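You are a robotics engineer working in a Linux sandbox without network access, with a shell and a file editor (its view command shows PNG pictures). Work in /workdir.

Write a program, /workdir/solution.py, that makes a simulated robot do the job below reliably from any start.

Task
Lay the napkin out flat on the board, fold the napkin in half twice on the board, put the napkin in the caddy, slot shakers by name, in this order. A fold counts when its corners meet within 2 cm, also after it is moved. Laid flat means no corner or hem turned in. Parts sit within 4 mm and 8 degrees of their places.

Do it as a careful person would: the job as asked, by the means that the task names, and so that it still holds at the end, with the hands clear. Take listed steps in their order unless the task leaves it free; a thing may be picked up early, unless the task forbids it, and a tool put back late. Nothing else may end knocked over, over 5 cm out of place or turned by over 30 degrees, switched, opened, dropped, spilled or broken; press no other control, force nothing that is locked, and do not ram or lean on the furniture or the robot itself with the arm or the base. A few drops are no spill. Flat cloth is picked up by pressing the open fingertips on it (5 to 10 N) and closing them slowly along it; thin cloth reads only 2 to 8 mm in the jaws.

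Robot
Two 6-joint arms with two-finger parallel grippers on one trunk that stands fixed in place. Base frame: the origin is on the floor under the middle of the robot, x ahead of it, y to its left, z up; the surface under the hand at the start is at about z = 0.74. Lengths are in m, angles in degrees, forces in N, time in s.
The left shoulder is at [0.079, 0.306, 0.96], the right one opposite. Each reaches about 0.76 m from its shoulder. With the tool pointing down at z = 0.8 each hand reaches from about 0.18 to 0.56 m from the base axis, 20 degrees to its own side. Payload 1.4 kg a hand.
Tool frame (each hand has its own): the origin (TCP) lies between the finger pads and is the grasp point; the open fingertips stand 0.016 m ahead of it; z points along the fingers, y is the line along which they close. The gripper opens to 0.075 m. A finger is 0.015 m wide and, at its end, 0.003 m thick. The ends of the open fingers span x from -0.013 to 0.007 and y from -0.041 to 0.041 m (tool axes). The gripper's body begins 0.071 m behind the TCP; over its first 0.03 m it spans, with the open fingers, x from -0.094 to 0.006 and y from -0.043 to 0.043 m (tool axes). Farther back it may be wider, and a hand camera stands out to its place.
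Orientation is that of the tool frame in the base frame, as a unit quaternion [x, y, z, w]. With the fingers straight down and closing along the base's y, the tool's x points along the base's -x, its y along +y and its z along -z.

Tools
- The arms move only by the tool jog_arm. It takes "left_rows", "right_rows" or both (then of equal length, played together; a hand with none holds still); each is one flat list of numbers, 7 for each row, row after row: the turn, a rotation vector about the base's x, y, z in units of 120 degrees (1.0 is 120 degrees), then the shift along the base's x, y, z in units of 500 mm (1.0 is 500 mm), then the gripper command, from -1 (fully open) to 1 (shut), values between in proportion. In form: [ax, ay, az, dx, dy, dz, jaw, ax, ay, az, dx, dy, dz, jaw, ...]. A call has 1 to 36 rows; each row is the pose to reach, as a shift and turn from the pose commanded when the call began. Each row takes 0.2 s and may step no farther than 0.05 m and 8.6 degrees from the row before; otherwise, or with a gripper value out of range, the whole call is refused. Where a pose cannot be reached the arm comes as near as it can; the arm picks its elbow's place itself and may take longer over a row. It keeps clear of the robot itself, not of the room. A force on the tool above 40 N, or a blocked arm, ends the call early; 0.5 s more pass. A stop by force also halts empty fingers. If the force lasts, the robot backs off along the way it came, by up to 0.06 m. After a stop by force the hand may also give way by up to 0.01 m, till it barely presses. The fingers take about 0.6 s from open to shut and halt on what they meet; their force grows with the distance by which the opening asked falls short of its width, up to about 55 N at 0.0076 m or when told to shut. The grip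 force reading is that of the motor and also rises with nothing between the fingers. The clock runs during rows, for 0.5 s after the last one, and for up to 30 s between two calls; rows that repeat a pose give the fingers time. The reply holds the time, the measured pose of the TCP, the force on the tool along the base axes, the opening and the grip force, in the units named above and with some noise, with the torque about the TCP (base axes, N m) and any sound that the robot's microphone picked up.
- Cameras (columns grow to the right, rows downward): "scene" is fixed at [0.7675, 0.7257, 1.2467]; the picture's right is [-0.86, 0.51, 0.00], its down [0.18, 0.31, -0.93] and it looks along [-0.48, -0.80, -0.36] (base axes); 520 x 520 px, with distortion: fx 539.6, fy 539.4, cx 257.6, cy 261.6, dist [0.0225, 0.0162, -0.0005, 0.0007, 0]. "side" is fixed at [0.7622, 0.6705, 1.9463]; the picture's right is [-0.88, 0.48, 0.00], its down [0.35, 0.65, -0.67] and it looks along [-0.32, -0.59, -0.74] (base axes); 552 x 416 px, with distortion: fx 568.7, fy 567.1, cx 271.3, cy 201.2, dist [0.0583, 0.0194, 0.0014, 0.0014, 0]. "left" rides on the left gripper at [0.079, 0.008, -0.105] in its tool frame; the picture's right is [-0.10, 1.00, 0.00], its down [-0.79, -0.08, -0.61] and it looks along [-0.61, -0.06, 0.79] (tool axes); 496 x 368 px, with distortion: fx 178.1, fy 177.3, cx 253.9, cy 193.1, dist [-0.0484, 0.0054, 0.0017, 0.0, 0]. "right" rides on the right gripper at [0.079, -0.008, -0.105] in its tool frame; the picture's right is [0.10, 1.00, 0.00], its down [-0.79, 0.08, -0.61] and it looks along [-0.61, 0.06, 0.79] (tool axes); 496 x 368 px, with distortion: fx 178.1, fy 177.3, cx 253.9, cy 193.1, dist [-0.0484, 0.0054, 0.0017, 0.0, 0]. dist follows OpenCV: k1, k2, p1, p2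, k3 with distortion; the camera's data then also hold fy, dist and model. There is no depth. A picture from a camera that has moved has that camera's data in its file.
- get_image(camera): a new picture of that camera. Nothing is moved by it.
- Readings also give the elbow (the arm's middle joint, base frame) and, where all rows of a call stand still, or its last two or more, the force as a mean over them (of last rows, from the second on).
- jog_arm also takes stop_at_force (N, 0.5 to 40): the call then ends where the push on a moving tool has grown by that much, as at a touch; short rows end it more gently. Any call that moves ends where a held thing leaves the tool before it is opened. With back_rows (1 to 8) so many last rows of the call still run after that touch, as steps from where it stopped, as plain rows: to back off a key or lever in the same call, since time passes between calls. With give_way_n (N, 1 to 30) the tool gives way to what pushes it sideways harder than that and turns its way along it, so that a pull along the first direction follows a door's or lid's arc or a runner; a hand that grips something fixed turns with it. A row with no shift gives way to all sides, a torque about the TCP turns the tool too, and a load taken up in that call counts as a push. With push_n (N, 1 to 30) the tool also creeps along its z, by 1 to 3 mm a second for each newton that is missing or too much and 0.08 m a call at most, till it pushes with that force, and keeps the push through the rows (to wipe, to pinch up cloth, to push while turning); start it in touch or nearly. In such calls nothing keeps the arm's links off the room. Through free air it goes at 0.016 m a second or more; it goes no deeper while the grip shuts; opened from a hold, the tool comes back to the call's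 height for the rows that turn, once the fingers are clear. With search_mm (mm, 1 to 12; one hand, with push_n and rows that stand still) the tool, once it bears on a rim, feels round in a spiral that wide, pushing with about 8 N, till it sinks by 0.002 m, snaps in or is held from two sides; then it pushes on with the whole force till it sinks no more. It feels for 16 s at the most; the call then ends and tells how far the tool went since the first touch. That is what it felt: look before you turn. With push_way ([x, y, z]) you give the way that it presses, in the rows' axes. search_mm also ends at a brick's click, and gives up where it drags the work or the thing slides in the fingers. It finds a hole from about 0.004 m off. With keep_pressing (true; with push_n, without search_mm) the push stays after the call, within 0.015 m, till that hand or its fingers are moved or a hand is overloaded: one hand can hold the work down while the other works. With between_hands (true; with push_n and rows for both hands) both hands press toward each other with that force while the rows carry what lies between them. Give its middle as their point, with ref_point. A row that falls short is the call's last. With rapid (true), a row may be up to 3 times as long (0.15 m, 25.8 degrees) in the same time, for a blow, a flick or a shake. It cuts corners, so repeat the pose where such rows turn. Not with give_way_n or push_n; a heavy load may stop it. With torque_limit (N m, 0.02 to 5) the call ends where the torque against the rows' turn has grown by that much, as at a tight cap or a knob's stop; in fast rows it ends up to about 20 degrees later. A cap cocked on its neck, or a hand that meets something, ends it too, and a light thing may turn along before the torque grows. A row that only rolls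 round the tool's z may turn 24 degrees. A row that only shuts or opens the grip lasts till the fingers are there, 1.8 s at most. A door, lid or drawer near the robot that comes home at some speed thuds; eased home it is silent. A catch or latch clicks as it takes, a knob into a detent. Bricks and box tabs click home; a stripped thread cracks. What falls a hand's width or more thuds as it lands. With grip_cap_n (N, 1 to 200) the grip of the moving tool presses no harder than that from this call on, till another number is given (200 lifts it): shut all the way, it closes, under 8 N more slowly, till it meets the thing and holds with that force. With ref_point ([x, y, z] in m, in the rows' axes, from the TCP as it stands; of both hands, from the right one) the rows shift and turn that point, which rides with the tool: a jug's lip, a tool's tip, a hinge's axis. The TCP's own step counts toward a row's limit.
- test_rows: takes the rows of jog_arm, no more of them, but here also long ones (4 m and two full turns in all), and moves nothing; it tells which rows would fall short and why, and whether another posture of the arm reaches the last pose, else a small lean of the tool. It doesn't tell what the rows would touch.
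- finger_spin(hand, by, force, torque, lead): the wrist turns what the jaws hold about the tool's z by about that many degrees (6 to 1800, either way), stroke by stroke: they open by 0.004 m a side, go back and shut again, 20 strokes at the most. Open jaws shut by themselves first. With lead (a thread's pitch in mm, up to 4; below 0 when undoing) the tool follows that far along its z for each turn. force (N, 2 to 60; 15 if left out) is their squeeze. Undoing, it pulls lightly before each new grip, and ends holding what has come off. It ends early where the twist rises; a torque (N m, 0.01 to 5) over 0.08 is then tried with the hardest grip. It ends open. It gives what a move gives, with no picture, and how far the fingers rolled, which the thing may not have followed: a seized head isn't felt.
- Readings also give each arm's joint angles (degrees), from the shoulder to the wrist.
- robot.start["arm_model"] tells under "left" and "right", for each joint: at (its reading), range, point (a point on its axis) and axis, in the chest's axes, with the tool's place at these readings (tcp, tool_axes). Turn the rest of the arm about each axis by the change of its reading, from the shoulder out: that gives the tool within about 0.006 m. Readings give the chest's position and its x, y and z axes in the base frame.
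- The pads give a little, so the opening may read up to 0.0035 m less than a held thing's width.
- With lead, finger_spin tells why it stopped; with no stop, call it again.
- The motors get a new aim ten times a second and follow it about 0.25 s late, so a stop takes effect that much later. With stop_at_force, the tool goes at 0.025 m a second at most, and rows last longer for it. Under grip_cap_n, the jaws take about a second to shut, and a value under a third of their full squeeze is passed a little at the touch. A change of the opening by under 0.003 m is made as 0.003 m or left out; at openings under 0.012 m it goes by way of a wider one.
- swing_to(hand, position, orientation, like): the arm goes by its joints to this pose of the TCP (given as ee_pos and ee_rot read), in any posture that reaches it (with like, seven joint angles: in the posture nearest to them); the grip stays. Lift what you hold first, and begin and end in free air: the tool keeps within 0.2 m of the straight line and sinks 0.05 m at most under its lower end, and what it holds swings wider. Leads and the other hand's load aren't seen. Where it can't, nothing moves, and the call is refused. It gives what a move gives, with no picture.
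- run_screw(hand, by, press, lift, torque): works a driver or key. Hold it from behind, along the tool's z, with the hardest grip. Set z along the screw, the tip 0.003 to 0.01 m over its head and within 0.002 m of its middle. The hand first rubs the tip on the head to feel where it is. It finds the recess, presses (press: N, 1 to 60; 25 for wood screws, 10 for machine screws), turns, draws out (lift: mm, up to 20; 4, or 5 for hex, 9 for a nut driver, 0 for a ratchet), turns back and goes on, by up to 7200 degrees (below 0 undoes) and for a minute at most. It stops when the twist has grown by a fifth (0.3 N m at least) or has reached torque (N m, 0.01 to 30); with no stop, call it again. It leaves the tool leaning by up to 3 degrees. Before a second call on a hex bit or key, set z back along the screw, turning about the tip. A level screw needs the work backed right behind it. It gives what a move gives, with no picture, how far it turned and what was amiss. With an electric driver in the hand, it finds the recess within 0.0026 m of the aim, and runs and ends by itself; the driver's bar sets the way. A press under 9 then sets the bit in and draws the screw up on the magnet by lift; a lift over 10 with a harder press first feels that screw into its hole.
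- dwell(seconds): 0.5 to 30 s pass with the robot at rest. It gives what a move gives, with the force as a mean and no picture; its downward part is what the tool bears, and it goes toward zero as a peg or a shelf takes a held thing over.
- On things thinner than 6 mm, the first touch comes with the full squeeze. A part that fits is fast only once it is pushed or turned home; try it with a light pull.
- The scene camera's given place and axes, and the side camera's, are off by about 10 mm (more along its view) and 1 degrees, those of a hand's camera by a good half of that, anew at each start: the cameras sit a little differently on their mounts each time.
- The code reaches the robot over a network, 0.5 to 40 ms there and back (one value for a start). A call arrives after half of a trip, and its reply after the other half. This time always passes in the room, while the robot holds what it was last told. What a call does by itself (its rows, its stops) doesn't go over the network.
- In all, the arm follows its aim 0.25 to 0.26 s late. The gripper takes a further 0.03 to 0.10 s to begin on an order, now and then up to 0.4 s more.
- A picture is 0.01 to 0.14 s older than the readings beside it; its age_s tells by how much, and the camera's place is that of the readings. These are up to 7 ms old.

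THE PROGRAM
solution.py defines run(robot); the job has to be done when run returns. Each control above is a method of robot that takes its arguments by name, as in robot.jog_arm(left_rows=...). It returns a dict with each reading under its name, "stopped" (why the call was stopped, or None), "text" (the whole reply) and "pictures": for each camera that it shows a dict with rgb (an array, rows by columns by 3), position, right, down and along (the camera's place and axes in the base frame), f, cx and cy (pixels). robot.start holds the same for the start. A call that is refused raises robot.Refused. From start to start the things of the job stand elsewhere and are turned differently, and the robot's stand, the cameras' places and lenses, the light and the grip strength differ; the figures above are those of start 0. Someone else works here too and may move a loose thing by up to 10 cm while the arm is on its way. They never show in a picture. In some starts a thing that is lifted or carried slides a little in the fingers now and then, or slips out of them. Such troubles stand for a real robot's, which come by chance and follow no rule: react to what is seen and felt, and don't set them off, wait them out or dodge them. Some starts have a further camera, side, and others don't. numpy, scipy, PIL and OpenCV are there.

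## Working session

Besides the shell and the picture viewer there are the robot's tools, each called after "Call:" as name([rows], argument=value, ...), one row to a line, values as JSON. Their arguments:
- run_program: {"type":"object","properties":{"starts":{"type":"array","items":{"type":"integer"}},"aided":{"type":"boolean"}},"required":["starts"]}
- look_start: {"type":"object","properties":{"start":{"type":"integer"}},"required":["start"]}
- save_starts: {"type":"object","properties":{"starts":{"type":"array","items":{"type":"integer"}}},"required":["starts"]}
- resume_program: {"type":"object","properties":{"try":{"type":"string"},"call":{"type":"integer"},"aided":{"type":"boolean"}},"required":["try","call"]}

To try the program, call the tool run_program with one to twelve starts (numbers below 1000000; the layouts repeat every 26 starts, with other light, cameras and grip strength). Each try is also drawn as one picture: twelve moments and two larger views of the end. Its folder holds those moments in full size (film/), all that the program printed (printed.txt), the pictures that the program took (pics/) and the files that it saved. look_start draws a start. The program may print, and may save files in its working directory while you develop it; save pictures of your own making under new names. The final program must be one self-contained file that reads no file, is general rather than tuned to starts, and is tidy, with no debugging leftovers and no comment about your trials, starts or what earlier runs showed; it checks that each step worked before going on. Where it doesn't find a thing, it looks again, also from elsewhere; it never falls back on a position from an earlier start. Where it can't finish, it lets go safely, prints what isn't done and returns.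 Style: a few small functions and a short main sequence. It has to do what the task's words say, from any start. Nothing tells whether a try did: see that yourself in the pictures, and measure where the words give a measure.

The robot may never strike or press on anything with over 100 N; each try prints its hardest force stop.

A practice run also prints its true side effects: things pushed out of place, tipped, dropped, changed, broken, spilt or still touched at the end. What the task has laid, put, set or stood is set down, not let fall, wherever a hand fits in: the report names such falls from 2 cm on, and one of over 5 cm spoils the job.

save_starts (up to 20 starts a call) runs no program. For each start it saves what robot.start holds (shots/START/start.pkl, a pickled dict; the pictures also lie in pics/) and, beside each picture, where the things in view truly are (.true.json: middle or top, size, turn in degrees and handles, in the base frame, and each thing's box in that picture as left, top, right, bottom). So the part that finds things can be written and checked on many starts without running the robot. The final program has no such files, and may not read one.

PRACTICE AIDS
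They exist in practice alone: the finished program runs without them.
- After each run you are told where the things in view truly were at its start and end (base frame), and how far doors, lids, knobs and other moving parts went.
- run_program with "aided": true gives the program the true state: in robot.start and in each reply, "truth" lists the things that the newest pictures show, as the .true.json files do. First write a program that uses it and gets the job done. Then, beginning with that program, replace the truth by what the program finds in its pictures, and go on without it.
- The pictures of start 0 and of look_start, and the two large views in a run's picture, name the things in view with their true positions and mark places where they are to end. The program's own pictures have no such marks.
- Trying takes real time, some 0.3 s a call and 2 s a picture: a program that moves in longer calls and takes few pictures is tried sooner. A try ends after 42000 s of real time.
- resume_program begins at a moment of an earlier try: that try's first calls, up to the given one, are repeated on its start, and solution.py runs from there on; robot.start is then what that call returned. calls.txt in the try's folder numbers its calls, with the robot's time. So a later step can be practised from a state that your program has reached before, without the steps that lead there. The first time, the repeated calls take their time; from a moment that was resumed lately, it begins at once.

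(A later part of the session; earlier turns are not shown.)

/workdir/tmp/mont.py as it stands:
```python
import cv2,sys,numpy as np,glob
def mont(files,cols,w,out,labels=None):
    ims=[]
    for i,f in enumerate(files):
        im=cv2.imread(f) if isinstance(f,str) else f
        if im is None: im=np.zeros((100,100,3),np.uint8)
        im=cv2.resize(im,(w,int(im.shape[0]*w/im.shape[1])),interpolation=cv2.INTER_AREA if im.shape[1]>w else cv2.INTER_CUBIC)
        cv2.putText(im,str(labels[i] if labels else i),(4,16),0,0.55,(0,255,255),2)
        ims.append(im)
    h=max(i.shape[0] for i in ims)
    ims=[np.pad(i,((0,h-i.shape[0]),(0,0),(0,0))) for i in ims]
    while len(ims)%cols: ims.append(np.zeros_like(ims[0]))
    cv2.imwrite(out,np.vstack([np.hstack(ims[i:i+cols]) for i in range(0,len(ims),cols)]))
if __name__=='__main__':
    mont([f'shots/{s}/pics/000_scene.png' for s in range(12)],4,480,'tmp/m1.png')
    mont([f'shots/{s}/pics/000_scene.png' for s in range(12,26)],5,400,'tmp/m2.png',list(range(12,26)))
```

View /workdir/tmp/m3.png

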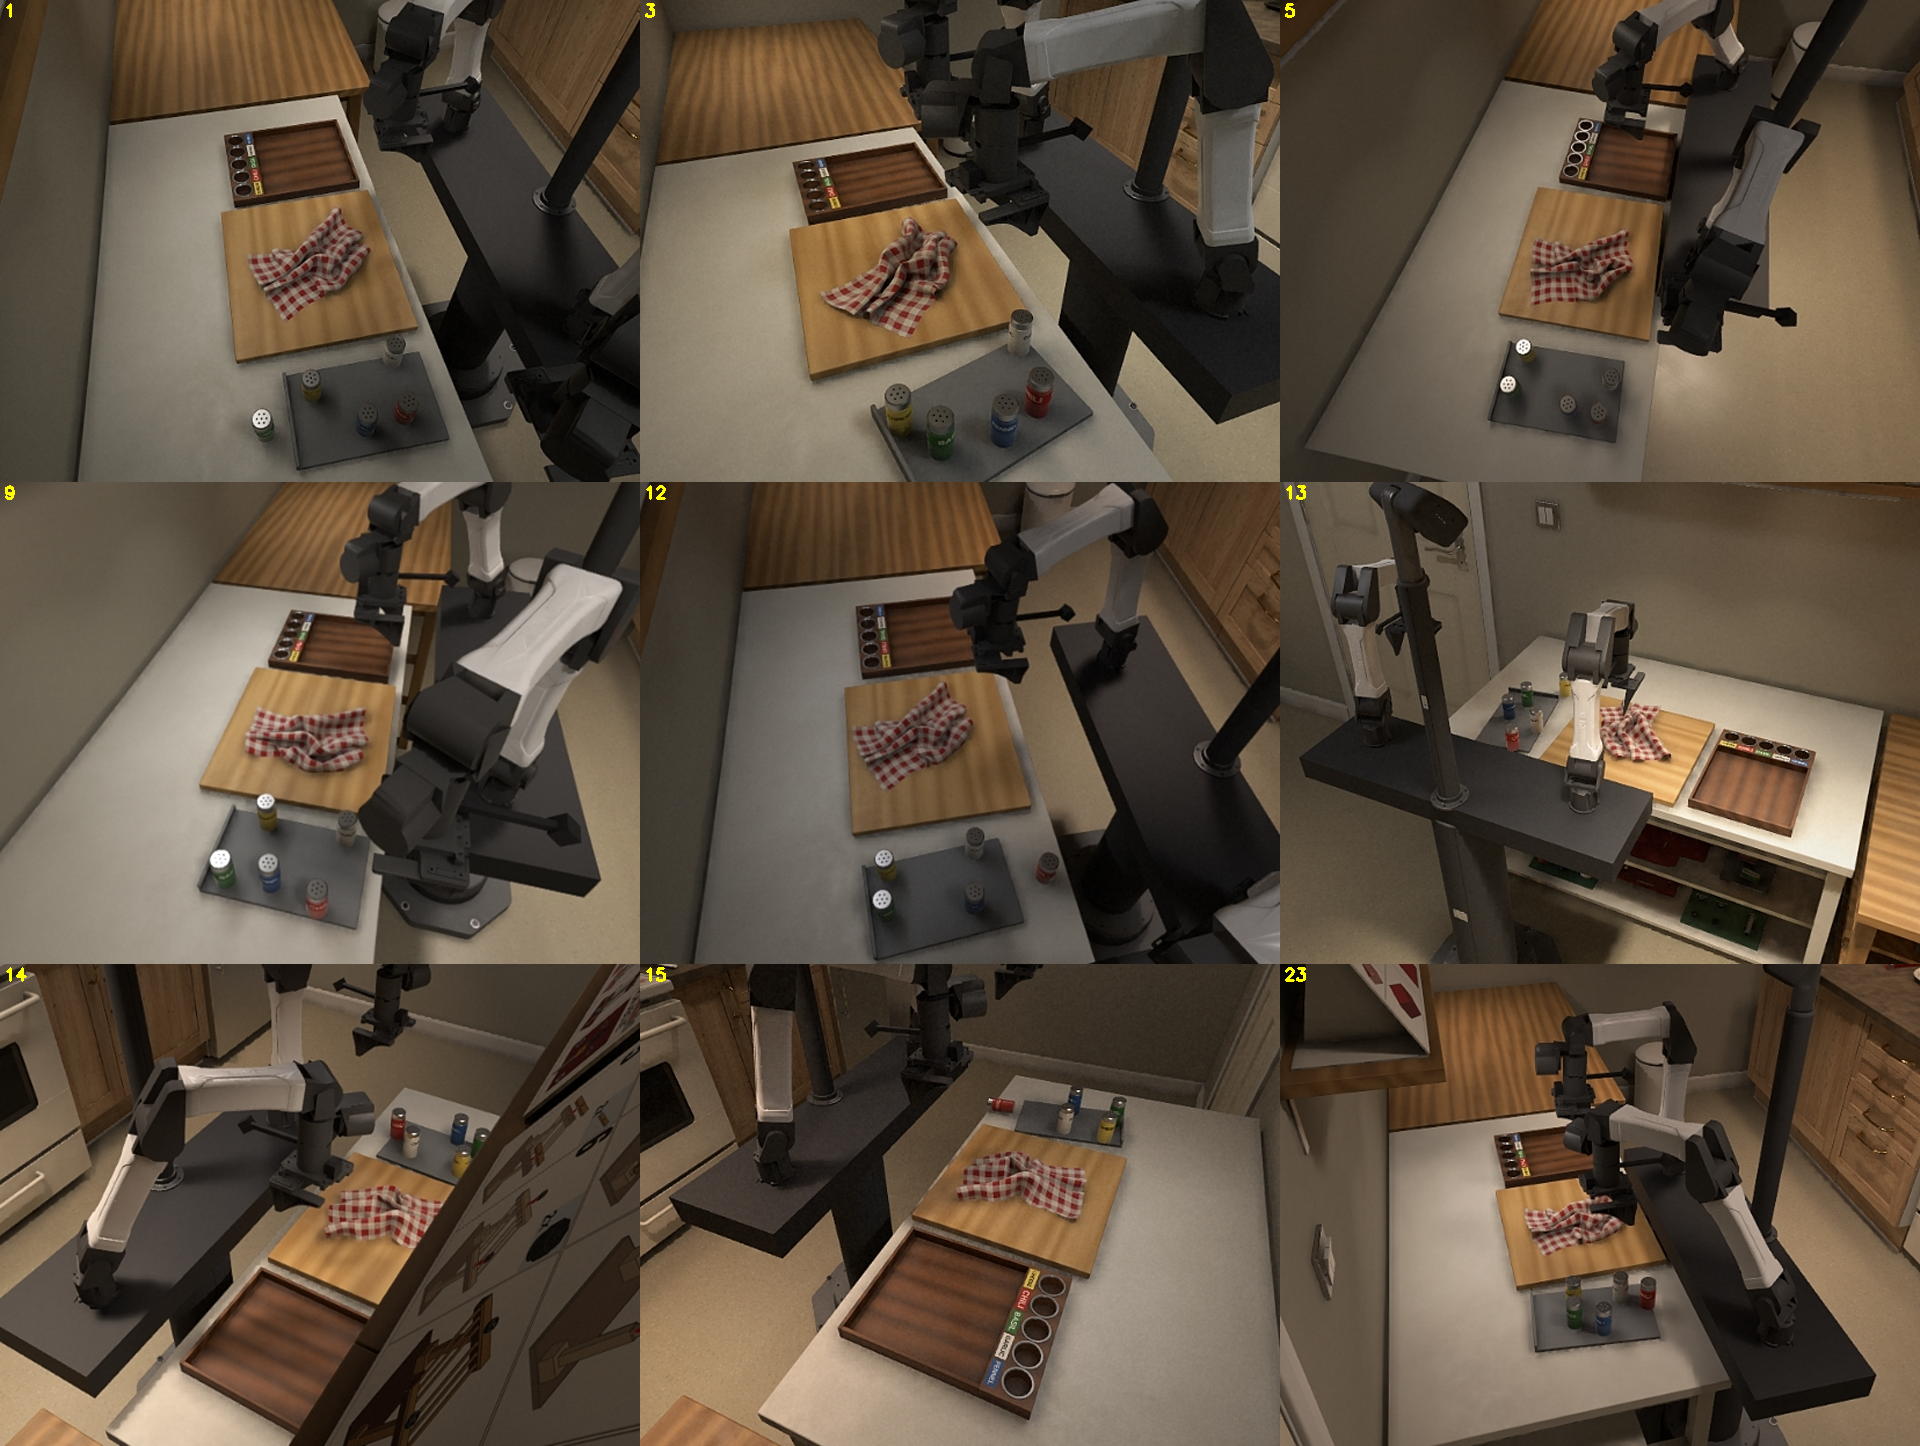

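Call:
look_start(start=15)

```text
t: 0.0
left_ee_pos: [0.2417, 0.4856, 1.0178]
left_ee_rot: [-0.001, 1.0, 0.007, 0.001]
left_contact_force: [1.8, 0.4, -1.1]
left_torque: [0.03, 0.01, -0.03]
left_finger_gap: 0.075
left_finger_force: 0.0
left_joint angles: [-39.1, 4.3, 0.0, 91.5, 83.6, 90.6, -39.0]
left_elbow: [0.091, 0.3249, 1.2228]
right_ee_pos: [0.2654, -0.0641, 0.9726]
right_ee_rot: [-0.003, 1.0, -0.002, 0.002]
right_contact_force: [0.7, -0.3, 0.0]
right_torque: [0.02, 0.0, 0.03]
right_finger_gap: 0.075
right_finger_force: 0.0
right_joint angles: [43.5, 15.6, 0.0, 88.4, 76.0, 90.3, 43.2]
right_elbow: [0.1261, -0.2369, 1.2141]
chest position: [-0.0001, -0.0001, 0.96]
chest axes: [[1.0, 0.0, 0.0], [0.0, 1.0, 0.0], [0.0, 0.0, 1.0]]
pictures: runs/003_start15/pics/000_scene.png, runs/003_start15/pics/000_right.png, runs/003_start15/pics/000_left.png, runs/003_start15/pics/000_side.png
```

```bash
cd /workdir; cat > solution.py <<'E'
import time, os, sys, pickle
import numpy as np
def run(robot):
    print(os.getcwd(), sys.version, os.cpu_count(), os.listdir('.'))
    print([a for a in dir(robot) if not a.startswith('_')])
    t=time.time()
    r=robot.jog_arm(left_rows=[0,0,0,0,0,0.02,-1]*3, right_rows=[0,0,0,0,0,0.02,-1]*3)
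    print(time.time()-t, r['text'], list(r), list(r['pictures']))
    t=time.time()
    r=robot.get_image(camera='left')
    print(time.time()-t, r['text'], list(r), list(r['pictures']))
    t=time.time()
    r=robot.jog_arm(left_rows=[0,0,0,0,0,0.0,-1]*30)
    print(time.time()-t, r['text'])
    t=time.time()
    r=robot.test_rows(left_rows=[0,0,0,0.8,0,0.0,-1])
    print(time.time()-t, r['text'], list(r))
    t=time.time()
    r=robot.swing_to(hand='left', position=[0.35,0.2,1.0], orientation=[0,1,0,0])
    print(time.time()-t, r['text'], list(r))
    t=time.time()
    r=robot.dwell(seconds=5)
    print(time.time()-t, r['text'], r.get('truth'))
E
```

```text
(no output)
```

Call:
run_program(starts=[7], aided=true)

```text
start 7: the program ran to its end; ended at 14 s after 6 calls; force stops 0; side effects: none; picture: runs/004_start7/film.png
truly, at the start (base frame, m): napkin middle [0.411, 0.031, 0.775], its own corners [[0.547, -0.047, 0.777], [0.526, 0.146, 0.763], [0.293, 0.042, 0.763], [0.308, -0.086, 0.763]], 43% lying open; board top [0.409, -0.005, 0.762], turned -90.0 degrees; caddy top [0.353, -0.37, 0.746], turned -90.0 degrees; cheese shaker middle [0.482, 0.283, 0.788], turned 172.0 degrees; chili shaker middle [0.281, 0.364, 0.788], turned -1.0 degrees; basil shaker middle [0.501, 0.37, 0.788], turned 93.0 degrees; garlic shaker middle [0.351, 0.264, 0.788], turned 51.0 degrees; fennel shaker middle [0.422, 0.32, 0.788], turned 15.0 degrees; board middle [0.409, -0.005, 0.751], turned -90.0 degrees; shaker stand middle [0.411, 0.341, 0.753], turned -86.0 degrees; caddy middle [0.389, -0.37, 0.755], turned -90.0 degrees
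truly, at the end (base frame, m): napkin middle [0.411, 0.031, 0.775], its own corners [[0.547, -0.047, 0.777], [0.526, 0.146, 0.763], [0.293, 0.042, 0.763], [0.308, -0.086, 0.763]], 43% lying open; board top [0.409, -0.005, 0.762], turned -90.0 degrees; caddy top [0.353, -0.37, 0.746], turned -90.0 degrees; cheese shaker middle [0.482, 0.283, 0.788], turned 172.0 degrees; chili shaker middle [0.281, 0.364, 0.788], turned -1.0 degrees; basil shaker middle [0.501, 0.37, 0.788], turned 93.0 degrees; garlic shaker middle [0.351, 0.264, 0.788], turned 51.0 degrees; fennel shaker middle [0.422, 0.32, 0.788], turned 15.0 degrees; board middle [0.409, -0.005, 0.751], turned -90.0 degrees; shaker stand middle [0.411, 0.341, 0.753], turned -86.0 degrees; caddy middle [0.389, -0.37, 0.755], turned -90.0 degrees
 'right_joint angles', 'right_elbow', 'chest position', 'chest axes', 'truth', 'pictures']
5.021934747695923 t: 14.1
left_ee_pos: [0.3504, 0.2015, 0.9995]
left_ee_rot: [0.001, 1.0, -0.001, 0.002]
left_contact_force: [-3.1, 0.8, -1.2]
left_mean force: [-2.45, 1.18, -1.47]
left_torque: [-0.01, -0.07, -0.06]
left_finger_gap: 0.075
left_finger_force: 0.2
left_joint angles: [16.4, 16.8, 0.0, 80.7, 82.2, 89.9, 16.3]
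left_elbow: [0.1529, 0.2731, 1.213]
right_ee_pos: [0.3203, -0.0974, 0.9819]
right_ee_rot: [0.0, 1.0, -0.001, 0.002]
right_contact_force: [-1.4, 0.4, -0.1]
right_mean force: [-0.72, -0.64, -0.57]
right_torque: [0.0, -0.01, 0.05]
right_finger_gap: 0.075
right_finger_force: 0.0
right_joint angles: [33.8, 20.7, 0.0, 79.6, 79.6, 90.2, 33.8]
right_elbow: [0.154, -0.2371, 1.2069]
chest position: [0.0001, -0.0001, 0.9601]
chest axes: [[1.0, 0.0, 0.0], [0.0, 1.0, 0.0], [0.0, 0.0, 1.0]] [{'name': 'napkin', 'centre': [0.411, 0.031, 0.775], 'corners': [[0.279, 0.056, 0.778], [0.3, -0.084, 0.785], [0.547, -0.047, 0.777], [0.526, 0.146, 0.763]], 'top_z': 0.818, 'own_corners': [[0.547, -0.047, 0.777], [0.526, 0.146, 0.763], [0.293, 0.042, 0.763], [0.308, -0.086, 0.763]], 'lies_open': 0.43}, {'name': 'board', 'top': [0.409, -0.005, 0.762], 'size': [0.4, 0.38], 'yaw': -90.0}, {'name': 'caddy', 'top': [0.353, -0.37, 0.746], 'size': [0.246, 0.243], 'yaw': -90.0}, {'name': 'cheese shaker', 'centre': [0.482, 0.283, 0.788], 'size': [0.036, 0.036, 0.076], 'yaw': 172.0, 'tilt': 0, 'foot_top_z': [0.75, 0.826]}, {'name': 'chili shaker', 'centre': [0.281, 0.364, 0.788], 'size': [0.036, 0.036, 0.076], 'yaw': -1.0, 'tilt': 0, 'foot_top_z': [0.75, 0.826]}, {'name': 'basil shaker', 'centre': [0.501, 0.37, 0.788], 'size': [0.036, 0.036, 0.076], 'yaw': 93.0, 'tilt': 0, 'foot_top_z': [0.75, 0.826]}, {'name': 'garlic shaker', 'centre': [0.351, 0.264, 0.788], 'size': [0.036, 0.036, 0.076], 'yaw': 51.0, 'tilt': 0, 'foot_top_z': [0.75, 0.826]}, {'name': 'fennel shaker', 'centre': [0.422, 0.32, 0.788], 'size': [0.036, 0.036, 0.076], 'yaw': 15.0, 'tilt': 0, 'foot_top_z': [0.75, 0.826]}, {'name': 'board', 'centre': [0.409, -0.005, 0.751], 'size': [0.4, 0.38, 0.022], 'yaw': -90.0, 'tilt': 0, 'foot_top_z': [0.74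, 0.762]}, {'name': 'shaker stand', 'centre': [0.411, 0.341, 0.753], 'size': [0.17, 0.28, 0.026], 'yaw': -86.0, 'tilt': 0, 'foot_top_z': [0.74, 0.766]}, {'name': 'caddy', 'centre': [0.389, -0.37, 0.755], 'size': [0.26, 0.33, 0.03], 'yaw': -90.0, 'tilt': 0, 'foot_top_z': [0.74, 0.77]}]
```

```bash
cd /workdir; ls -R runs/004_start7 | head -50; cat runs/004_start7/calls.txt; grep -v -E "^(left|right|chest)" runs/004_start7/printed.txt | cut -c1-700
```

```text
runs/004_start7:
calls.txt
film
film.png
pics
printed.txt
solution.py

runs/004_start7/film:
00_0s.png
01_0s.png
02_8s.png
03_8s.png
04_8s.png
05_8s.png
06_14s.png
07_14s.png
08_14s.png
09_14s.png
10_14s.png
11_14s.png

runs/004_start7/pics:
000_left.json
000_left.png
000_right.json
000_right.png
000_scene.json
000_scene.png
000_side.json
000_side.png
002_left.json
002_left.png
1 1.2 s jog_arm
2 1.2 s get_image
3 7.7 s jog_arm
4 7.7 s test_rows
5 8.6 s swing_to
6 14.1 s dwell
/workdir/runs/004_start7 3.13.15 (main, Aug  5 2026, 12:25:43) [GCC 15.3.0] 2 ['.link', 'solution.py', 'printed.txt', 'pics']
['Refused', 'start']
1.376047134399414 t: 1.2
0.966900110244751 taken ['stopped', 'text', 'taken', 'truth', 'pictures'] ['left']
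6.796480178833008 t: 7.7
0.6847174167633057 left hand would fall short: row 1 (row 1: joint 4 at its end (1 is at the shoulder); short by 0.272 m and 0.0 degrees; no clear posture reaches the last pose from here) ['stopped', 'text', 'left hand would fall short', 'truth', 'pictures']
1.2254669666290283 t: 8.6
5.021934747695923 t: 14.1
```

View /workdir/runs/003_start15/pics/000_scene.png

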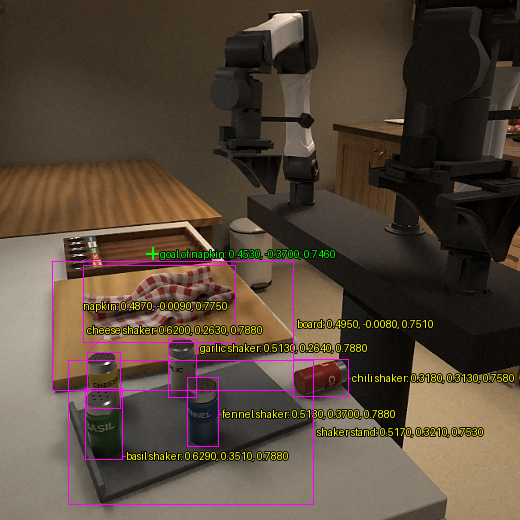

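```bash
cd /workdir; mkdir -p dev; cat > dev/kin.py <<'E'
import numpy as np
from scipy.spatial.transform import Rotation as Rot
J=[0,1,3,4,5,6]
def rotm(v):
    return Rot.from_rotvec(v).as_matrix()
def axrot(a,t):
    K=np.array([[0,-a[2],a[1]],[a[2],0,-a[0]],[-a[1],a[0],0]])
    return np.eye(3)+np.sin(t)*K+(1-np.cos(t))*K@K
class Chain:
    def __init__(s,start,hand):
        m=start['arm_model'][hand]
        chest=np.array(start['chest position'])
        s.at=np.radians(m['at'])[J]; s.lim=np.radians(m['range'])[J]
        s.pt=np.array(m['point'])[J]+chest; ax=np.array(m['axis'])[J]
        s.ax=ax/np.linalg.norm(ax,axis=1)[:,None]
        s.tcp=np.array(m['tcp'])+chest
        s.R0=Rot.from_matrix(np.array(m['tool_axes']).T).as_matrix()
    def fk(s,q,full=False):
        R=np.eye(3);t=np.zeros(3);P=[];A=[]
        for p,a,d in zip(s.pt,s.ax,q-s.at):
            P.append(R@p+t);A.append(R@a)
            Rj=axrot(a,d); t=t+R@(p-Rj@p); R=R@Rj
        p=R@s.tcp+t
        if full: return p,R@s.R0,np.array(P),np.array(A)
        return p,R@s.R0
    def ik(s,p,R,q=None,margin=0.03,it=40):
        q=(s.at if q is None else q).copy()
        for _ in range(it):
            pc,Rc,P,A=s.fk(q,True)
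            e=np.r_[p-pc,0.2*Rot.from_matrix(R@Rc.T).as_rotvec()]
            if np.linalg.norm(e)<1e-4: break
            Jm=np.vstack([np.cross(A,pc-P).T,0.2*A.T])
            dq=np.linalg.solve(Jm.T@Jm+2e-4*np.eye(6),Jm.T@e)
            dq*=min(1,0.5/np.abs(dq).max())
            q=np.clip(q+dq,s.lim[:,0]+margin,s.lim[:,1]-margin)
        return q,np.linalg.norm(e)
DOWN=np.diag([-1.,1,-1])
def orient(yaw=0,tilt=0,side=0):
    "yaw: heading of the camera view; tilt>0 leans the fingers away along heading"
    return Rot.from_euler('ZYX',[yaw,-tilt,side],degrees=True).as_matrix()@DOWN
E
cat > tmp/t1.py <<'E'
import sys; sys.path.insert(0,'dev')
from kin import *
import pickle
d0=pickle.load(open('shots/0/start.pkl','rb'))
for h in ['left','right']:
    c=Chain(d0,h)
    for s in [1,5,9]:
        d=pickle.load(open(f'shots/{s}/start.pkl','rb'))
        p,R=c.fk(np.radians(d[h+'_joint angles'])[J])
        print(p-d[h+'_ee_pos'], np.degrees((Rot.from_matrix(R)*Rot.from_quat(d[h+'_ee_rot']).inv()).as_rotvec()))
c=Chain(d0,'right')
for z in [0.775,0.81,0.9,1.0,1.05,1.1]:
  out=[]
  for tilt in [-30,-15,0,10,20,30,40,50,60,75]:
    ok=[r for r in np.arange(0.06,0.8,0.01) if c.ik(np.array([0.06+r,-0.3,z]),orient(0,tilt))[1]<1e-3]
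    out.append(f'{tilt}:{min(ok):.2f}-{max(ok):.2f}' if ok else f'{tilt}:--')
  print(z,*out)
E
python3 tmp/t1.py
```

```text
[ 5.56078343e-05 -1.08604946e-04  7.09504614e-05] [-0.09527481  0.03630645 -0.01275505]
[-2.11214141e-04  2.37201150e-05  3.31766812e-04] [ 0.00485523 -0.0072945  -0.02729493]
[ 0.00010027 -0.00049078  0.00022641] [ 0.04751514 -0.02012629 -0.10858817]
[2.82042475e-04 3.32482976e-05 2.35485229e-04] [ 0.00718826 -0.06278832 -0.1266102 ]
[-1.57947462e-05  1.14671181e-04  2.31067725e-04] [-0.05698537 -0.01931482  0.07034909]
[-0.00026548  0.00011729  0.00021411] [-0.01870799  0.07668923 -0.04100138]
0.775 -30:0.06-0.34 -15:0.06-0.42 0:0.06-0.49 10:0.09-0.53 20:0.14-0.57 30:0.19-0.61 40:0.23-0.65 50:0.27-0.69 60:0.30-0.72 75:0.46-0.75
0.81 -30:0.06-0.33 -15:0.06-0.41 0:0.06-0.48 10:0.06-0.52 20:0.08-0.57 30:0.15-0.61 40:0.21-0.65 50:0.26-0.69 60:0.30-0.72 75:0.42-0.75
0.9 -30:0.06-0.25 -15:0.06-0.35 0:0.06-0.45 10:0.06-0.50 20:0.06-0.54 30:0.06-0.59 40:0.09-0.63 50:0.14-0.67 60:0.19-0.71 75:0.33-0.75
1.0 -30:-- -15:-- 0:0.11-0.34 10:0.08-0.43 20:0.07-0.49 30:0.06-0.54 40:0.06-0.59 50:0.06-0.64 60:0.12-0.68 75:0.20-0.73
1.05 -30:-- -15:-- 0:-- 10:0.17-0.34 20:0.12-0.44 30:0.09-0.50 40:0.07-0.56 50:0.06-0.61 60:0.06-0.66 75:0.16-0.72
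1.1 -30:-- -15:-- 0:-- 10:-- 20:0.21-0.35 30:0.14-0.45 40:0.10-0.52 50:0.07-0.57 60:0.06-0.62 75:0.09-0.69
```

```bash
cd /workdir; cat > dev/mot.py <<'E'
import numpy as np, pickle
from kin import *
class Bot:
    def __init__(s,robot):
        s.robot=robot; s.last=robot.start; s.jaw={'left':-1,'right':-1}; s.log=[]
        st=pickle.load(open('/workdir/shots/0/start.pkl','rb')) if 'arm_model' not in robot.start else robot.start
        s.chain={h:Chain(st,h) for h in s.jaw}
        s.truth=robot.start.get('truth')
    def pose(s,h):
        return np.array(s.last[h+'_ee_pos']),Rot.from_quat(s.last[h+'_ee_rot']).as_matrix()
    def q(s,h): return np.radians(s.last[h+'_joint angles'])[J]
    def call(s,name,**kw):
        r=getattr(s.robot,name)(**kw)
        if 'left_ee_pos' in r: s.last=r
        if r.get('truth'): s.truth=r['truth']
        return r
    def move(s,tg,speed=0.04,rest=1,**kw):
        "tg: {hand:(p,R)} or {hand:[(p,R),...]}"
        tg={h:(v if isinstance(v,list) else [v]) for h,v in tg.items()}
        base={h:s.pose(h) for h in tg}; prev=dict(base); rows={h:[] for h in tg}
        for k in range(len(next(iter(tg.values())))):
            n=1
            for h in tg:
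                p,R=tg[h][k]; R=prev[h][1] if R is None else R; tg[h][k]=(np.array(p),R)
                n=max(n,np.linalg.norm(p-prev[h][0])/speed,np.degrees(Rot.from_matrix(R@prev[h][1].T).magnitude())/7.5)
            n=int(np.ceil(n))
            for h in tg:
                p,R=tg[h][k]; w=Rot.from_matrix(R@prev[h][1].T).as_rotvec()
                for i in range(1,n+1):
                    pi=prev[h][0]+(p-prev[h][0])*i/n; Ri=rotm(w*i/n)@prev[h][1]
                    rows[h].append(np.r_[np.degrees(Rot.from_matrix(Ri@base[h][1].T).as_rotvec())/120,(pi-base[h][0])/0.5,s.jaw[h]])
                prev[h]=(p,R)
        for h in tg: rows[h]+=[rows[h][-1]]*rest
        r=s.call('jog_arm',**{h+'_rows':[float(x) for x in np.concatenate(rows[h])] for h in tg},**kw)
        if r['stopped']: print('stopped',r['stopped'])
        return r
    def grip(s,h,jaw,n=3,**kw):
        s.jaw[h]=jaw
        return s.call('jog_arm',**{h+'_rows':[0,0,0,0,0,0,jaw]*n},**kw)
    def shot(s,cam,tag=None):
        r=s.call('get_image',camera=cam)
        p=r['pictures'][cam]
        s.log.append(dict(cam=cam,pic=p,read={k:v for k,v in s.last.items() if k not in('pictures','truth','text')},truth=r.get('truth'),tag=tag))
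        return p
    def save(s): pickle.dump(s.log,open('log.pkl','wb'))
E
cat > solution.py <<'E'
import sys; sys.path.insert(0,'/workdir/dev')
from mot import *
def run(robot):
    b=Bot(robot); rng=np.random.default_rng(1)
    B=np.array([t for t in robot.start['truth'] if t['name']=='board'][0]['top'])
    for h,sg in (('left',1),('right',-1)):
        o='right' if h=='left' else 'left'
        b.move({o:([0.25,-sg*0.45,1.0],orient(0,0))})
        n=0
        while n<22:
            p=np.array([rng.uniform(0.2,0.6),rng.uniform(-0.1,0.35)*sg,rng.uniform(0.87,1.05)])
            az=np.degrees(np.arctan2(p[1]-sg*0.3,p[0]-0.06))
            R=orient(az+rng.uniform(-50,50),rng.uniform(-20,35),rng.uniform(-15,15))
            q,e=b.chain[h].ik(p,R,margin=0.08)
            if e>1e-3: continue
            c=p+R@[0.079,0,-0.105]; v=R@np.array([-0.35,0,0.94]); g=c+v*(0.762-c[2])/v[2]
            if np.linalg.norm(g-B)>0.2: continue
            n+=1
            b.move({h:(p,R)})
            pp,RR=b.pose(h); print(h,n,(pp-p).round(4),np.degrees(Rot.from_matrix(RR@R.T).as_rotvec()).round(2),b.last[h+'_contact_force'])
            b.shot(h)
            if n%6==0:
                for d in ([0,0.03,0.0],[0,-0.03,0.0],[0,0,0.03]):
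                    b.move({h:[(p+d,R),(p,R)]}); b.shot(h,'rep')
    b.save()
E
```

```text
(no output)
```

Call:
run_program(starts=[7,16], aided=true)

```text
start 7: the program ran to its end; ended at 115 s after 126 calls; force stops 0; side effects: none; picture: runs/005_start7/film.png
truly, at the start (base frame, m): napkin middle [0.411, 0.031, 0.775], its own corners [[0.547, -0.047, 0.777], [0.526, 0.146, 0.763], [0.293, 0.042, 0.763], [0.308, -0.086, 0.763]], 43% lying open; board top [0.409, -0.005, 0.762], turned -90.0 degrees; caddy top [0.353, -0.37, 0.746], turned -90.0 degrees; cheese shaker middle [0.482, 0.283, 0.788], turned 172.0 degrees; chili shaker middle [0.281, 0.364, 0.788], turned -1.0 degrees; basil shaker middle [0.501, 0.37, 0.788], turned 93.0 degrees; garlic shaker middle [0.351, 0.264, 0.788], turned 51.0 degrees; fennel shaker middle [0.422, 0.32, 0.788], turned 15.0 degrees; board middle [0.409, -0.005, 0.751], turned -90.0 degrees; shaker stand middle [0.411, 0.341, 0.753], turned -86.0 degrees; caddy middle [0.389, -0.37, 0.755], turned -90.0 degrees
truly, at the end (base frame, m): napkin middle [0.411, 0.031, 0.775], its own corners [[0.547, -0.047, 0.777], [0.526, 0.146, 0.763], [0.293, 0.042, 0.763], [0.308, -0.086, 0.763]], 43% lying open; board top [0.409, -0.005, 0.762], turned -90.0 degrees; caddy top [0.353, -0.37, 0.746], turned -90.0 degrees; cheese shaker middle [0.482, 0.283, 0.788], turned 172.0 degrees; chili shaker middle [0.281, 0.364, 0.788], turned -1.0 degrees; basil shaker middle [0.501, 0.37, 0.788], turned 93.0 degrees; garlic shaker middle [0.351, 0.264, 0.788], turned 51.0 degrees; fennel shaker middle [0.422, 0.32, 0.788], turned 15.0 degrees; board middle [0.409, -0.005, 0.751], turned -90.0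 degrees; caddy middle [0.389, -0.37, 0.755], turned -90.0 degrees; shaker stand middle [0.411, 0.341, 0.753], turned -86.0 degrees
ft 10 [-0.0033  0.0005 -0.0009] [-0.38  0.6   1.21] [-2.2, 1.6, -0.1]
left 11 [ 0.0033 -0.0009 -0.0009] [ 0.46 -0.59 -0.5 ] [0.8, -1.5, -0.3]
left 12 [-0.0001  0.0039  0.0002] [ 0.31  0.2  -0.42] [-2.8, 1.1, -2.0]
left 13 [0.001  0.0001 0.0027] [ 0.42 -0.49 -0.41] [2.3, -0.8, 0.7]
left 14 [0.0002 0.0016 0.0005] [-0.79 -0.03  0.38] [1.9, -0.8, 0.5]
left 15 [-0.0019 -0.0012  0.0017] [-0.28 -0.1  -0.28] [-1.7, 1.4, -0.7]
left 16 [ 0.0006  0.0023 -0.002 ] [ 0.13  0.53 -0.15] [-4.4, 3.8, -2.5]
left 17 [ 0.0023 -0.0017 -0.0005] [ 0.12 -0.22  0.49] [1.4, -1.9, -0.1]
left 18 [-0.0021  0.001   0.0013] [ 0.4  -0.17  0.04] [1.4, -1.4, 1.1]
left 19 [-0.0008  0.0019 -0.0011] [-0.57  0.09  0.13] [-0.6, 1.7, -0.9]
left 20 [-0.0004 -0.0003 -0.0001] [ 0.67 -0.44  0.08] [-4.0, 1.2, -0.4]
left 21 [-0.0021 -0.0007 -0.0001] [-0.92  0.11 -0.56] [-2.4, -0.5, -1.1]
left 22 [ 0.0029  0.001  -0.0001] [-0.38 -0.42  0.92] [0.7, -0.2, 0.2]
right 1 [-0.0005 -0.0008 -0.0004] [0.15 0.67 0.21] [-0.5, -2.7, 0.2]
right 2 [0.0005 0.002  0.0009] [-0.37 -0.6  -0.12] [-4.1, -0.7, -0.2]
right 3 [ 0.0039  0.0008 -0.    ] [0.29 0.01 0.22] [1.5, -0.5, 1.9]
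right 4 [-0.0036 -0.0018 -0.0009] [ 0.48  0.44 -0.09] [-0.7, -2.7, -1.0]
right 5 [-0.0003  0.0003 -0.0004] [-0.53  0.29  0.3 ] [-0.3, 0.4, 0.4]
right 6 [ 0.0021 -0.0008 -0.0002] [-0.27  0.11 -0.85] [2.2, 2.3, 0.7]
right 7 [ 0.001  -0.0022 -0.0015] [-0.22  0.07  0.25] [-0.9, -2.8, -0.2]
right 8 [-0.0033  0.0029 -0.0047] [-0.49  0.94 -0.31] [-1.2, -1.0, -1.4]
right 9 [0.003  0.0005 0.0047] [ 0.22 -0.79  0.1 ] [1.3, 0.9, 1.1]
right 10 [ 0.0011 -0.0023  0.002 ] [-0.03 -0.39 -0.24] [0.2, -1.0, 0.7]
right 11 [-0.0025 -0.0003 -0.0033] [0.07 0.39 0.42] [-1.7, -1.7, -1.1]
right 12 [-0.0007  0.0008  0.0012] [ 0.05 -0.21 -0.47] [-2.0, -1.1, -1.0]
right 13 [ 0.0015  0.0024 -0.0026] [-0.58 -0.06  0.18] [1.8, 1.9, 0.0]
right 14 [-0.001  -0.0023  0.0013] [ 0.73 -0.23  0.26] [-0.9, -0.6, -0.7]
right 15 [-0.      0.0017 -0.0011] [-0.62  0.47  0.34] [2.0, 1.0, 0.7]
right 16 [ 0.0002 -0.0003 -0.0021] [ 0.24  0.02 -0.58] [1.5, 0.7, -0.6]
right 17 [ 0.0002 -0.0019  0.003 ] [ 0.23 -0.14 -0.21] [-0.6, -0.2, -1.2]
right 18 [-0.0019  0.0017 -0.0034] [-0.14  0.65  0.58] [0.8, 0.6, -0.2]
right 19 [ 0.0004 -0.0013 -0.0015] [ 0.14 -0.07 -0.6 ] [-2.6, -3.4, -1.2]
right 20 [-0.0026  0.0025 -0.0034] [-0.14  0.72  1.05] [2.1, 0.4, 1.2]
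right 21 [ 0.0023 -0.0033  0.0006] [ 0.35 -0.76 -0.85] [-1.1, -1.0, -1.8]
right 22 [-0.0021  0.0013  0.0013] [0.38 0.16 0.7 ] [-2.2, -1.6, -0.9]

start 16: the program ran to its end; ended at 117 s after 126 calls; force stops 0; side effects: none; picture: runs/005_start16/film.png
truly, at the start (base frame, m): napkin middle [0.395, 0.026, 0.775], its own corners [[0.545, -0.013, 0.775], [0.471, 0.169, 0.763], [0.28, 0.01, 0.763], [0.331, -0.125, 0.763]], 46% lying open; board top [0.407, -0.004, 0.762], turned -92.0 degrees; caddy top [0.353, -0.37, 0.746], turned -90.0 degrees; cheese shaker middle [0.444, 0.279, 0.788], turned 1.0 degrees; chili shaker middle [0.323, 0.376, 0.788], turned 67.0 degrees; basil shaker middle [0.459, 0.35, 0.788], turned -90.0 degrees; garlic shaker middle [0.25, 0.266, 0.788], turned -14.0 degrees; fennel shaker middle [0.37, 0.304, 0.788], turned 20.0 degrees; board middle [0.407, -0.004, 0.751], turned -92.0 degrees; shaker stand middle [0.384, 0.31, 0.753], turned -90.0 degrees; caddy middle [0.389, -0.37, 0.755], turned -90.0 degrees
truly, at the end (base frame, m): napkin middle [0.395, 0.026, 0.775], its own corners [[0.545, -0.013, 0.775], [0.471, 0.169, 0.763], [0.28, 0.01, 0.763], [0.331, -0.125, 0.763]], 46% lying open; board top [0.407, -0.004, 0.762], turned -92.0 degrees; caddy top [0.353, -0.37, 0.746], turned -90.0 degrees; cheese shaker middle [0.444, 0.279, 0.788], turned 1.0 degrees; chili shaker middle [0.323, 0.376, 0.788], turned 67.0 degrees; basil shaker middle [0.459, 0.35, 0.788], turned -90.0 degrees; garlic shaker middle [0.25, 0.266, 0.788], turned -14.0 degrees; fennel shaker middle [0.37, 0.304, 0.788], turned 20.0 degrees; board middle [0.407, -0.004, 0.751], turned -92.0 degrees; caddy middle [0.389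, -0.37, 0.755], turned -90.0 degrees; shaker stand middle [0.384, 0.31, 0.753], turned -90.0 degrees
, -1.5, 2.2]
left 10 [-0.0006  0.0007 -0.0015] [-0.5   0.4   1.19] [0.5, -2.4, 1.5]
left 11 [ 0.0018 -0.0007 -0.0016] [ 0.5  -0.22 -0.14] [2.1, -1.9, -0.1]
left 12 [ 0.0009  0.0025 -0.0002] [-0.08 -0.15 -0.4 ] [6.0, -5.5, 3.3]
left 13 [-0.0003 -0.0006  0.005 ] [ 0.06 -0.61 -0.62] [1.8, -0.7, 0.0]
left 14 [0.0007 0.0019 0.0011] [-0.46  0.74  0.3 ] [1.1, -1.3, 0.4]
left 15 [-0.0032 -0.001  -0.0016] [-0.25 -0.36  0.31] [-1.9, 0.8, -0.9]
left 16 [0.0035 0.0006 0.0051] [-0.21 -0.53 -0.46] [6.5, -4.8, 1.7]
left 17 [-0.0002 -0.0012 -0.0056] [ 1.16 -0.46  0.44] [1.9, -2.0, 1.5]
left 18 [-0.0025  0.0015  0.001 ] [ 0.26 -0.27 -0.06] [2.6, -1.3, 1.3]
left 19 [ 0.0002  0.0009 -0.0008] [-0.38  0.3  -0.44] [-2.4, 3.7, -2.1]
left 20 [-0.0006 -0.0009  0.0004] [ 0.77 -0.19  0.53] [-1.2, -0.1, -0.9]
left 21 [-0.003  -0.0006 -0.0007] [-0.59  0.29 -1.03] [-1.5, 0.2, -0.5]
left 22 [0.004  0.0009 0.0006] [-0.81 -0.22  0.94] [-0.5, 1.4, -0.7]
right 1 [ 0.0005 -0.0036 -0.0018] [0.26 0.22 0.21] [-0.9, -1.4, 0.0]
right 2 [0.0006 0.0025 0.0007] [ 0.3  -0.47 -0.34] [-6.4, -1.0, -1.7]
right 3 [0.0045 0.0013 0.0037] [0.18 0.05 0.47] [2.3, -0.4, 2.1]
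right 4 [-0.0032 -0.0004 -0.0026] [-0.11  0.07 -0.23] [-0.8, -2.4, -0.1]
right 5 [-0.0009  0.0006 -0.0002] [-0.23 -0.13  0.45] [-2.3, -0.5, -1.4]
right 6 [ 0.0052 -0.0012 -0.0014] [-0.43  0.54 -0.83] [1.1, 0.9, 1.2]
right 7 [ 0.0026 -0.0014 -0.0012] [-0.32 -0.16  0.14] [2.6, 3.1, -0.2]
right 8 [-0.0037  0.0055 -0.0041] [-0.52  0.69 -0.34] [-4.1, -3.6, -2.1]
right 9 [ 0.0037 -0.0033  0.0016] [-0.09 -0.06  0.39] [0.0, 0.2, -0.6]
right 10 [-0.0012 -0.0007  0.0057] [ 0.4  -0.48 -0.3 ] [-0.3, -1.4, 1.8]
right 11 [-0.0015  0.0006 -0.0052] [0.07 0.39 0.42] [-1.2, -2.5, -2.7]
right 12 [-0.0031  0.0011  0.0019] [ 0.05 -0.37 -0.5 ] [-3.0, -1.6, -0.9]
right 13 [-0.0001  0.0005 -0.0069] [-0.58  0.35 -0.38] [2.7, 2.6, 1.3]
right 14 [ 0.0002 -0.0018  0.0025] [ 0.18 -0.46  0.26] [2.2, 2.0, 2.2]
right 15 [0.0019 0.0018 0.0011] [-0.36  0.24  0.26] [-1.0, 0.5, -0.8]
right 16 [-0.0032  0.0007 -0.0026] [ 0.05 -0.09 -0.77] [-0.6, 2.1, -3.4]
right 17 [ 0.0008 -0.0037  0.0006] [0.07 0.11 0.17] [-1.3, -1.3, 0.3]
right 18 [ 0.0006  0.0036 -0.0015] [0.13 0.67 0.53] [2.0, 0.5, 0.3]
right 19 [-0.002  -0.0014 -0.0007] [-0.19 -0.09 -0.68] [-2.4, -2.5, -2.4]
right 20 [ 0.0015  0.0029 -0.0012] [-0.08  0.35  1.29] [1.7, 0.1, 0.4]
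right 21 [ 0.0009 -0.0029  0.    ] [ 0.27 -0.36 -1.38] [-4.4, -1.9, -3.3]
right 22 [-0.001   0.0012  0.0015] [0.31 0.05 1.03] [-2.2, -1.4, -1.1]
```

```bash
cd /workdir; ls -la --time-style=full-iso runs/005_start7/log.pkl runs/005_start16/log.pkl runs/005_start7/solution.py runs/005_start16/solution.py; python3 -c "
import sys,pickle; sys.path.insert(0,'tmp')
from mont import mont
L=pickle.load(open('runs/005_start7/log.pkl','rb'))
ids=[0,2,4,10,20,31,33,35,45]
mont([L[i]['pic']['rgb'][...,::-1].copy() for i in ids],3,600,'tmp/m.png',ids)
"
```

```text
-rw-r--r-- 1 agent agent 34150136 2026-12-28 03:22:12.118379589 +0000 runs/005_start16/log.pkl
-rw-r--r-- 1 agent agent     1217 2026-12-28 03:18:47.468763513 +0000 runs/005_start16/solution.py
-rw-r--r-- 1 agent agent 34150136 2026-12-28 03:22:01.258379192 +0000 runs/005_start7/log.pkl
-rw-r--r-- 1 agent agent     1217 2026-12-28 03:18:48.084786947 +0000 runs/005_start7/solution.py
```

View /workdir/tmp/m.png

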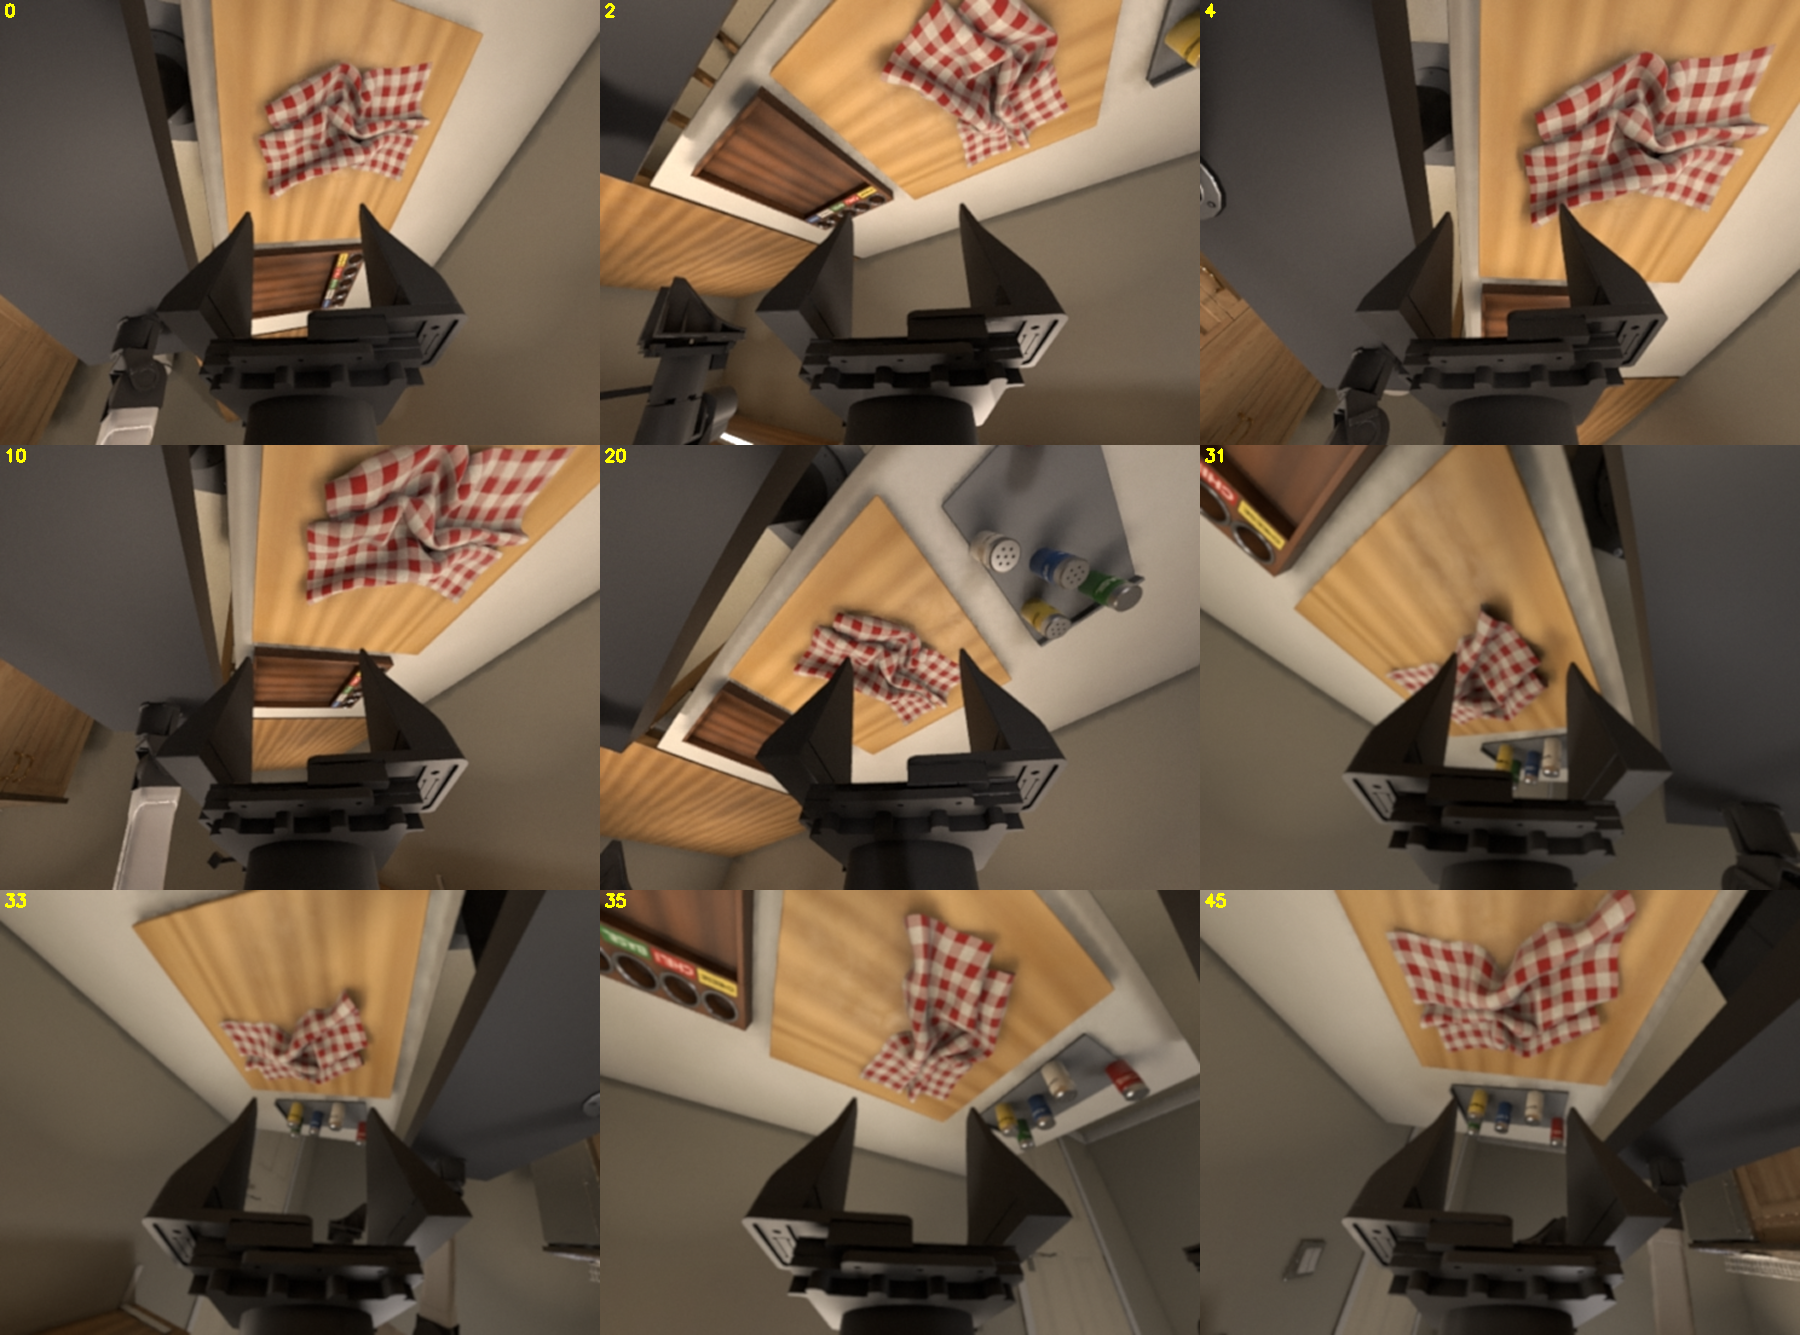

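```bash
cd /workdir; cat > dev/cam.py <<'E'
import numpy as np, cv2
from scipy.spatial.transform import Rotation as Rot
class Cam:
    def __init__(s,pic,p=None,R=None):
        s.rgb=pic.get('rgb'); s.pic=pic
        s.K=np.array([[pic['f'],0,pic['cx']],[0,pic.get('fy',pic['f']),pic['cy']],[0,0,1.]]); s.dist=np.array(pic.get('dist',np.zeros(5)),float)
        s.p=np.array(pic['position'],float) if p is None else p
        s.R=Rot.from_matrix(np.array([pic['right'],pic['down'],pic['along']]).T).as_matrix() if R is None else R
    def proj(s,X):
        c=(np.asarray(X)-s.p)@s.R
        z=np.maximum(c[...,2],1e-3); x=c[...,0]/z; y=c[...,1]/z
        k1,k2,p1,p2,k3=s.dist; r=np.minimum(x*x+y*y,5); g=1+r*(k1+r*(k2+r*k3))
        return np.stack([s.K[0,0]*(x*g+2*p1*x*y+p2*(r+2*x*x))+s.K[0,2],s.K[1,1]*(y*g+p1*(r+2*y*y)+2*p2*x*y)+s.K[1,2]],-1)
    def rays(s,uv):
        n=cv2.undistortPointsIter(np.asarray(uv,float).reshape(-1,1,2),s.K,s.dist,None,None,(3,30,1e-8)).reshape(-1,2)
        return np.c_[n,np.ones(len(n))]@s.R.T
    def onz(s,uv,z):
        r=s.rays(uv); return s.p+r*((z-s.p[2])/r[:,2])[:,None]
    def moved(s,x):
        return Cam(s.pic,s.p+x[:3],Rot.from_rotvec(x[3:]).as_matrix()@s.R)
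E
cat > tmp/t2.py <<'E'
import sys; sys.path.insert(0,'dev')
from cam import *; from kin import *
import pickle, itertools
from scipy.optimize import least_squares
np.set_printoptions(suppress=True,linewidth=200)
L=pickle.load(open(sys.argv[1],'rb'))
S=np.array(list(itertools.product([-.5,.5],repeat=3)))
for i,e in enumerate(L):
    c=Cam(e['pic']); obs=[]
    for t in e['truth']:
        if 'box' in t and 'size' in t:
            X=np.array(t['centre'])+(S*t['size'])@Rot.from_euler('z',t['yaw'],degrees=True).as_matrix().T
            b=np.array(t['box']); 
            if b[0]>0 and b[1]>0 and b[2]<495 and b[3]<367: obs.append((X,b))
    if len(obs)<3: continue
    def f(x):
        cc=c.moved(x); r=[]
        for X,b in obs:
            u=cc.proj(X); r+=list(np.r_[u.min(0),u.max(0)]-b)
        return np.r_[r,x[:3]/0.03]
    o=least_squares(f,np.zeros(6),loss='soft_l1')
    h=e['cam']; Rt=Rot.from_quat(e['read'][h+'_ee_rot']).as_matrix(); p=np.array(e['read'][h+'_ee_pos'])
    cc=c.moved(o.x); dt=cc.p+cc.R@c.R.T@(p-c.p)-p
    print(i,h,len(obs),'dcam',(o.x[:3]*1000).round(0),'dtcp',(dt*1000).round(0),'rot',np.degrees(o.x[3:]).round(1),'tool',np.degrees(Rt.T@o.x[3:]).round(1),o.fun.std().round(2),np.round(e['read'][h+'_joint angles'])[J],e['tag'] or '')
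E
python3 tmp/t2.py runs/005_start7/log.pkl
```

```text
(no output)
```

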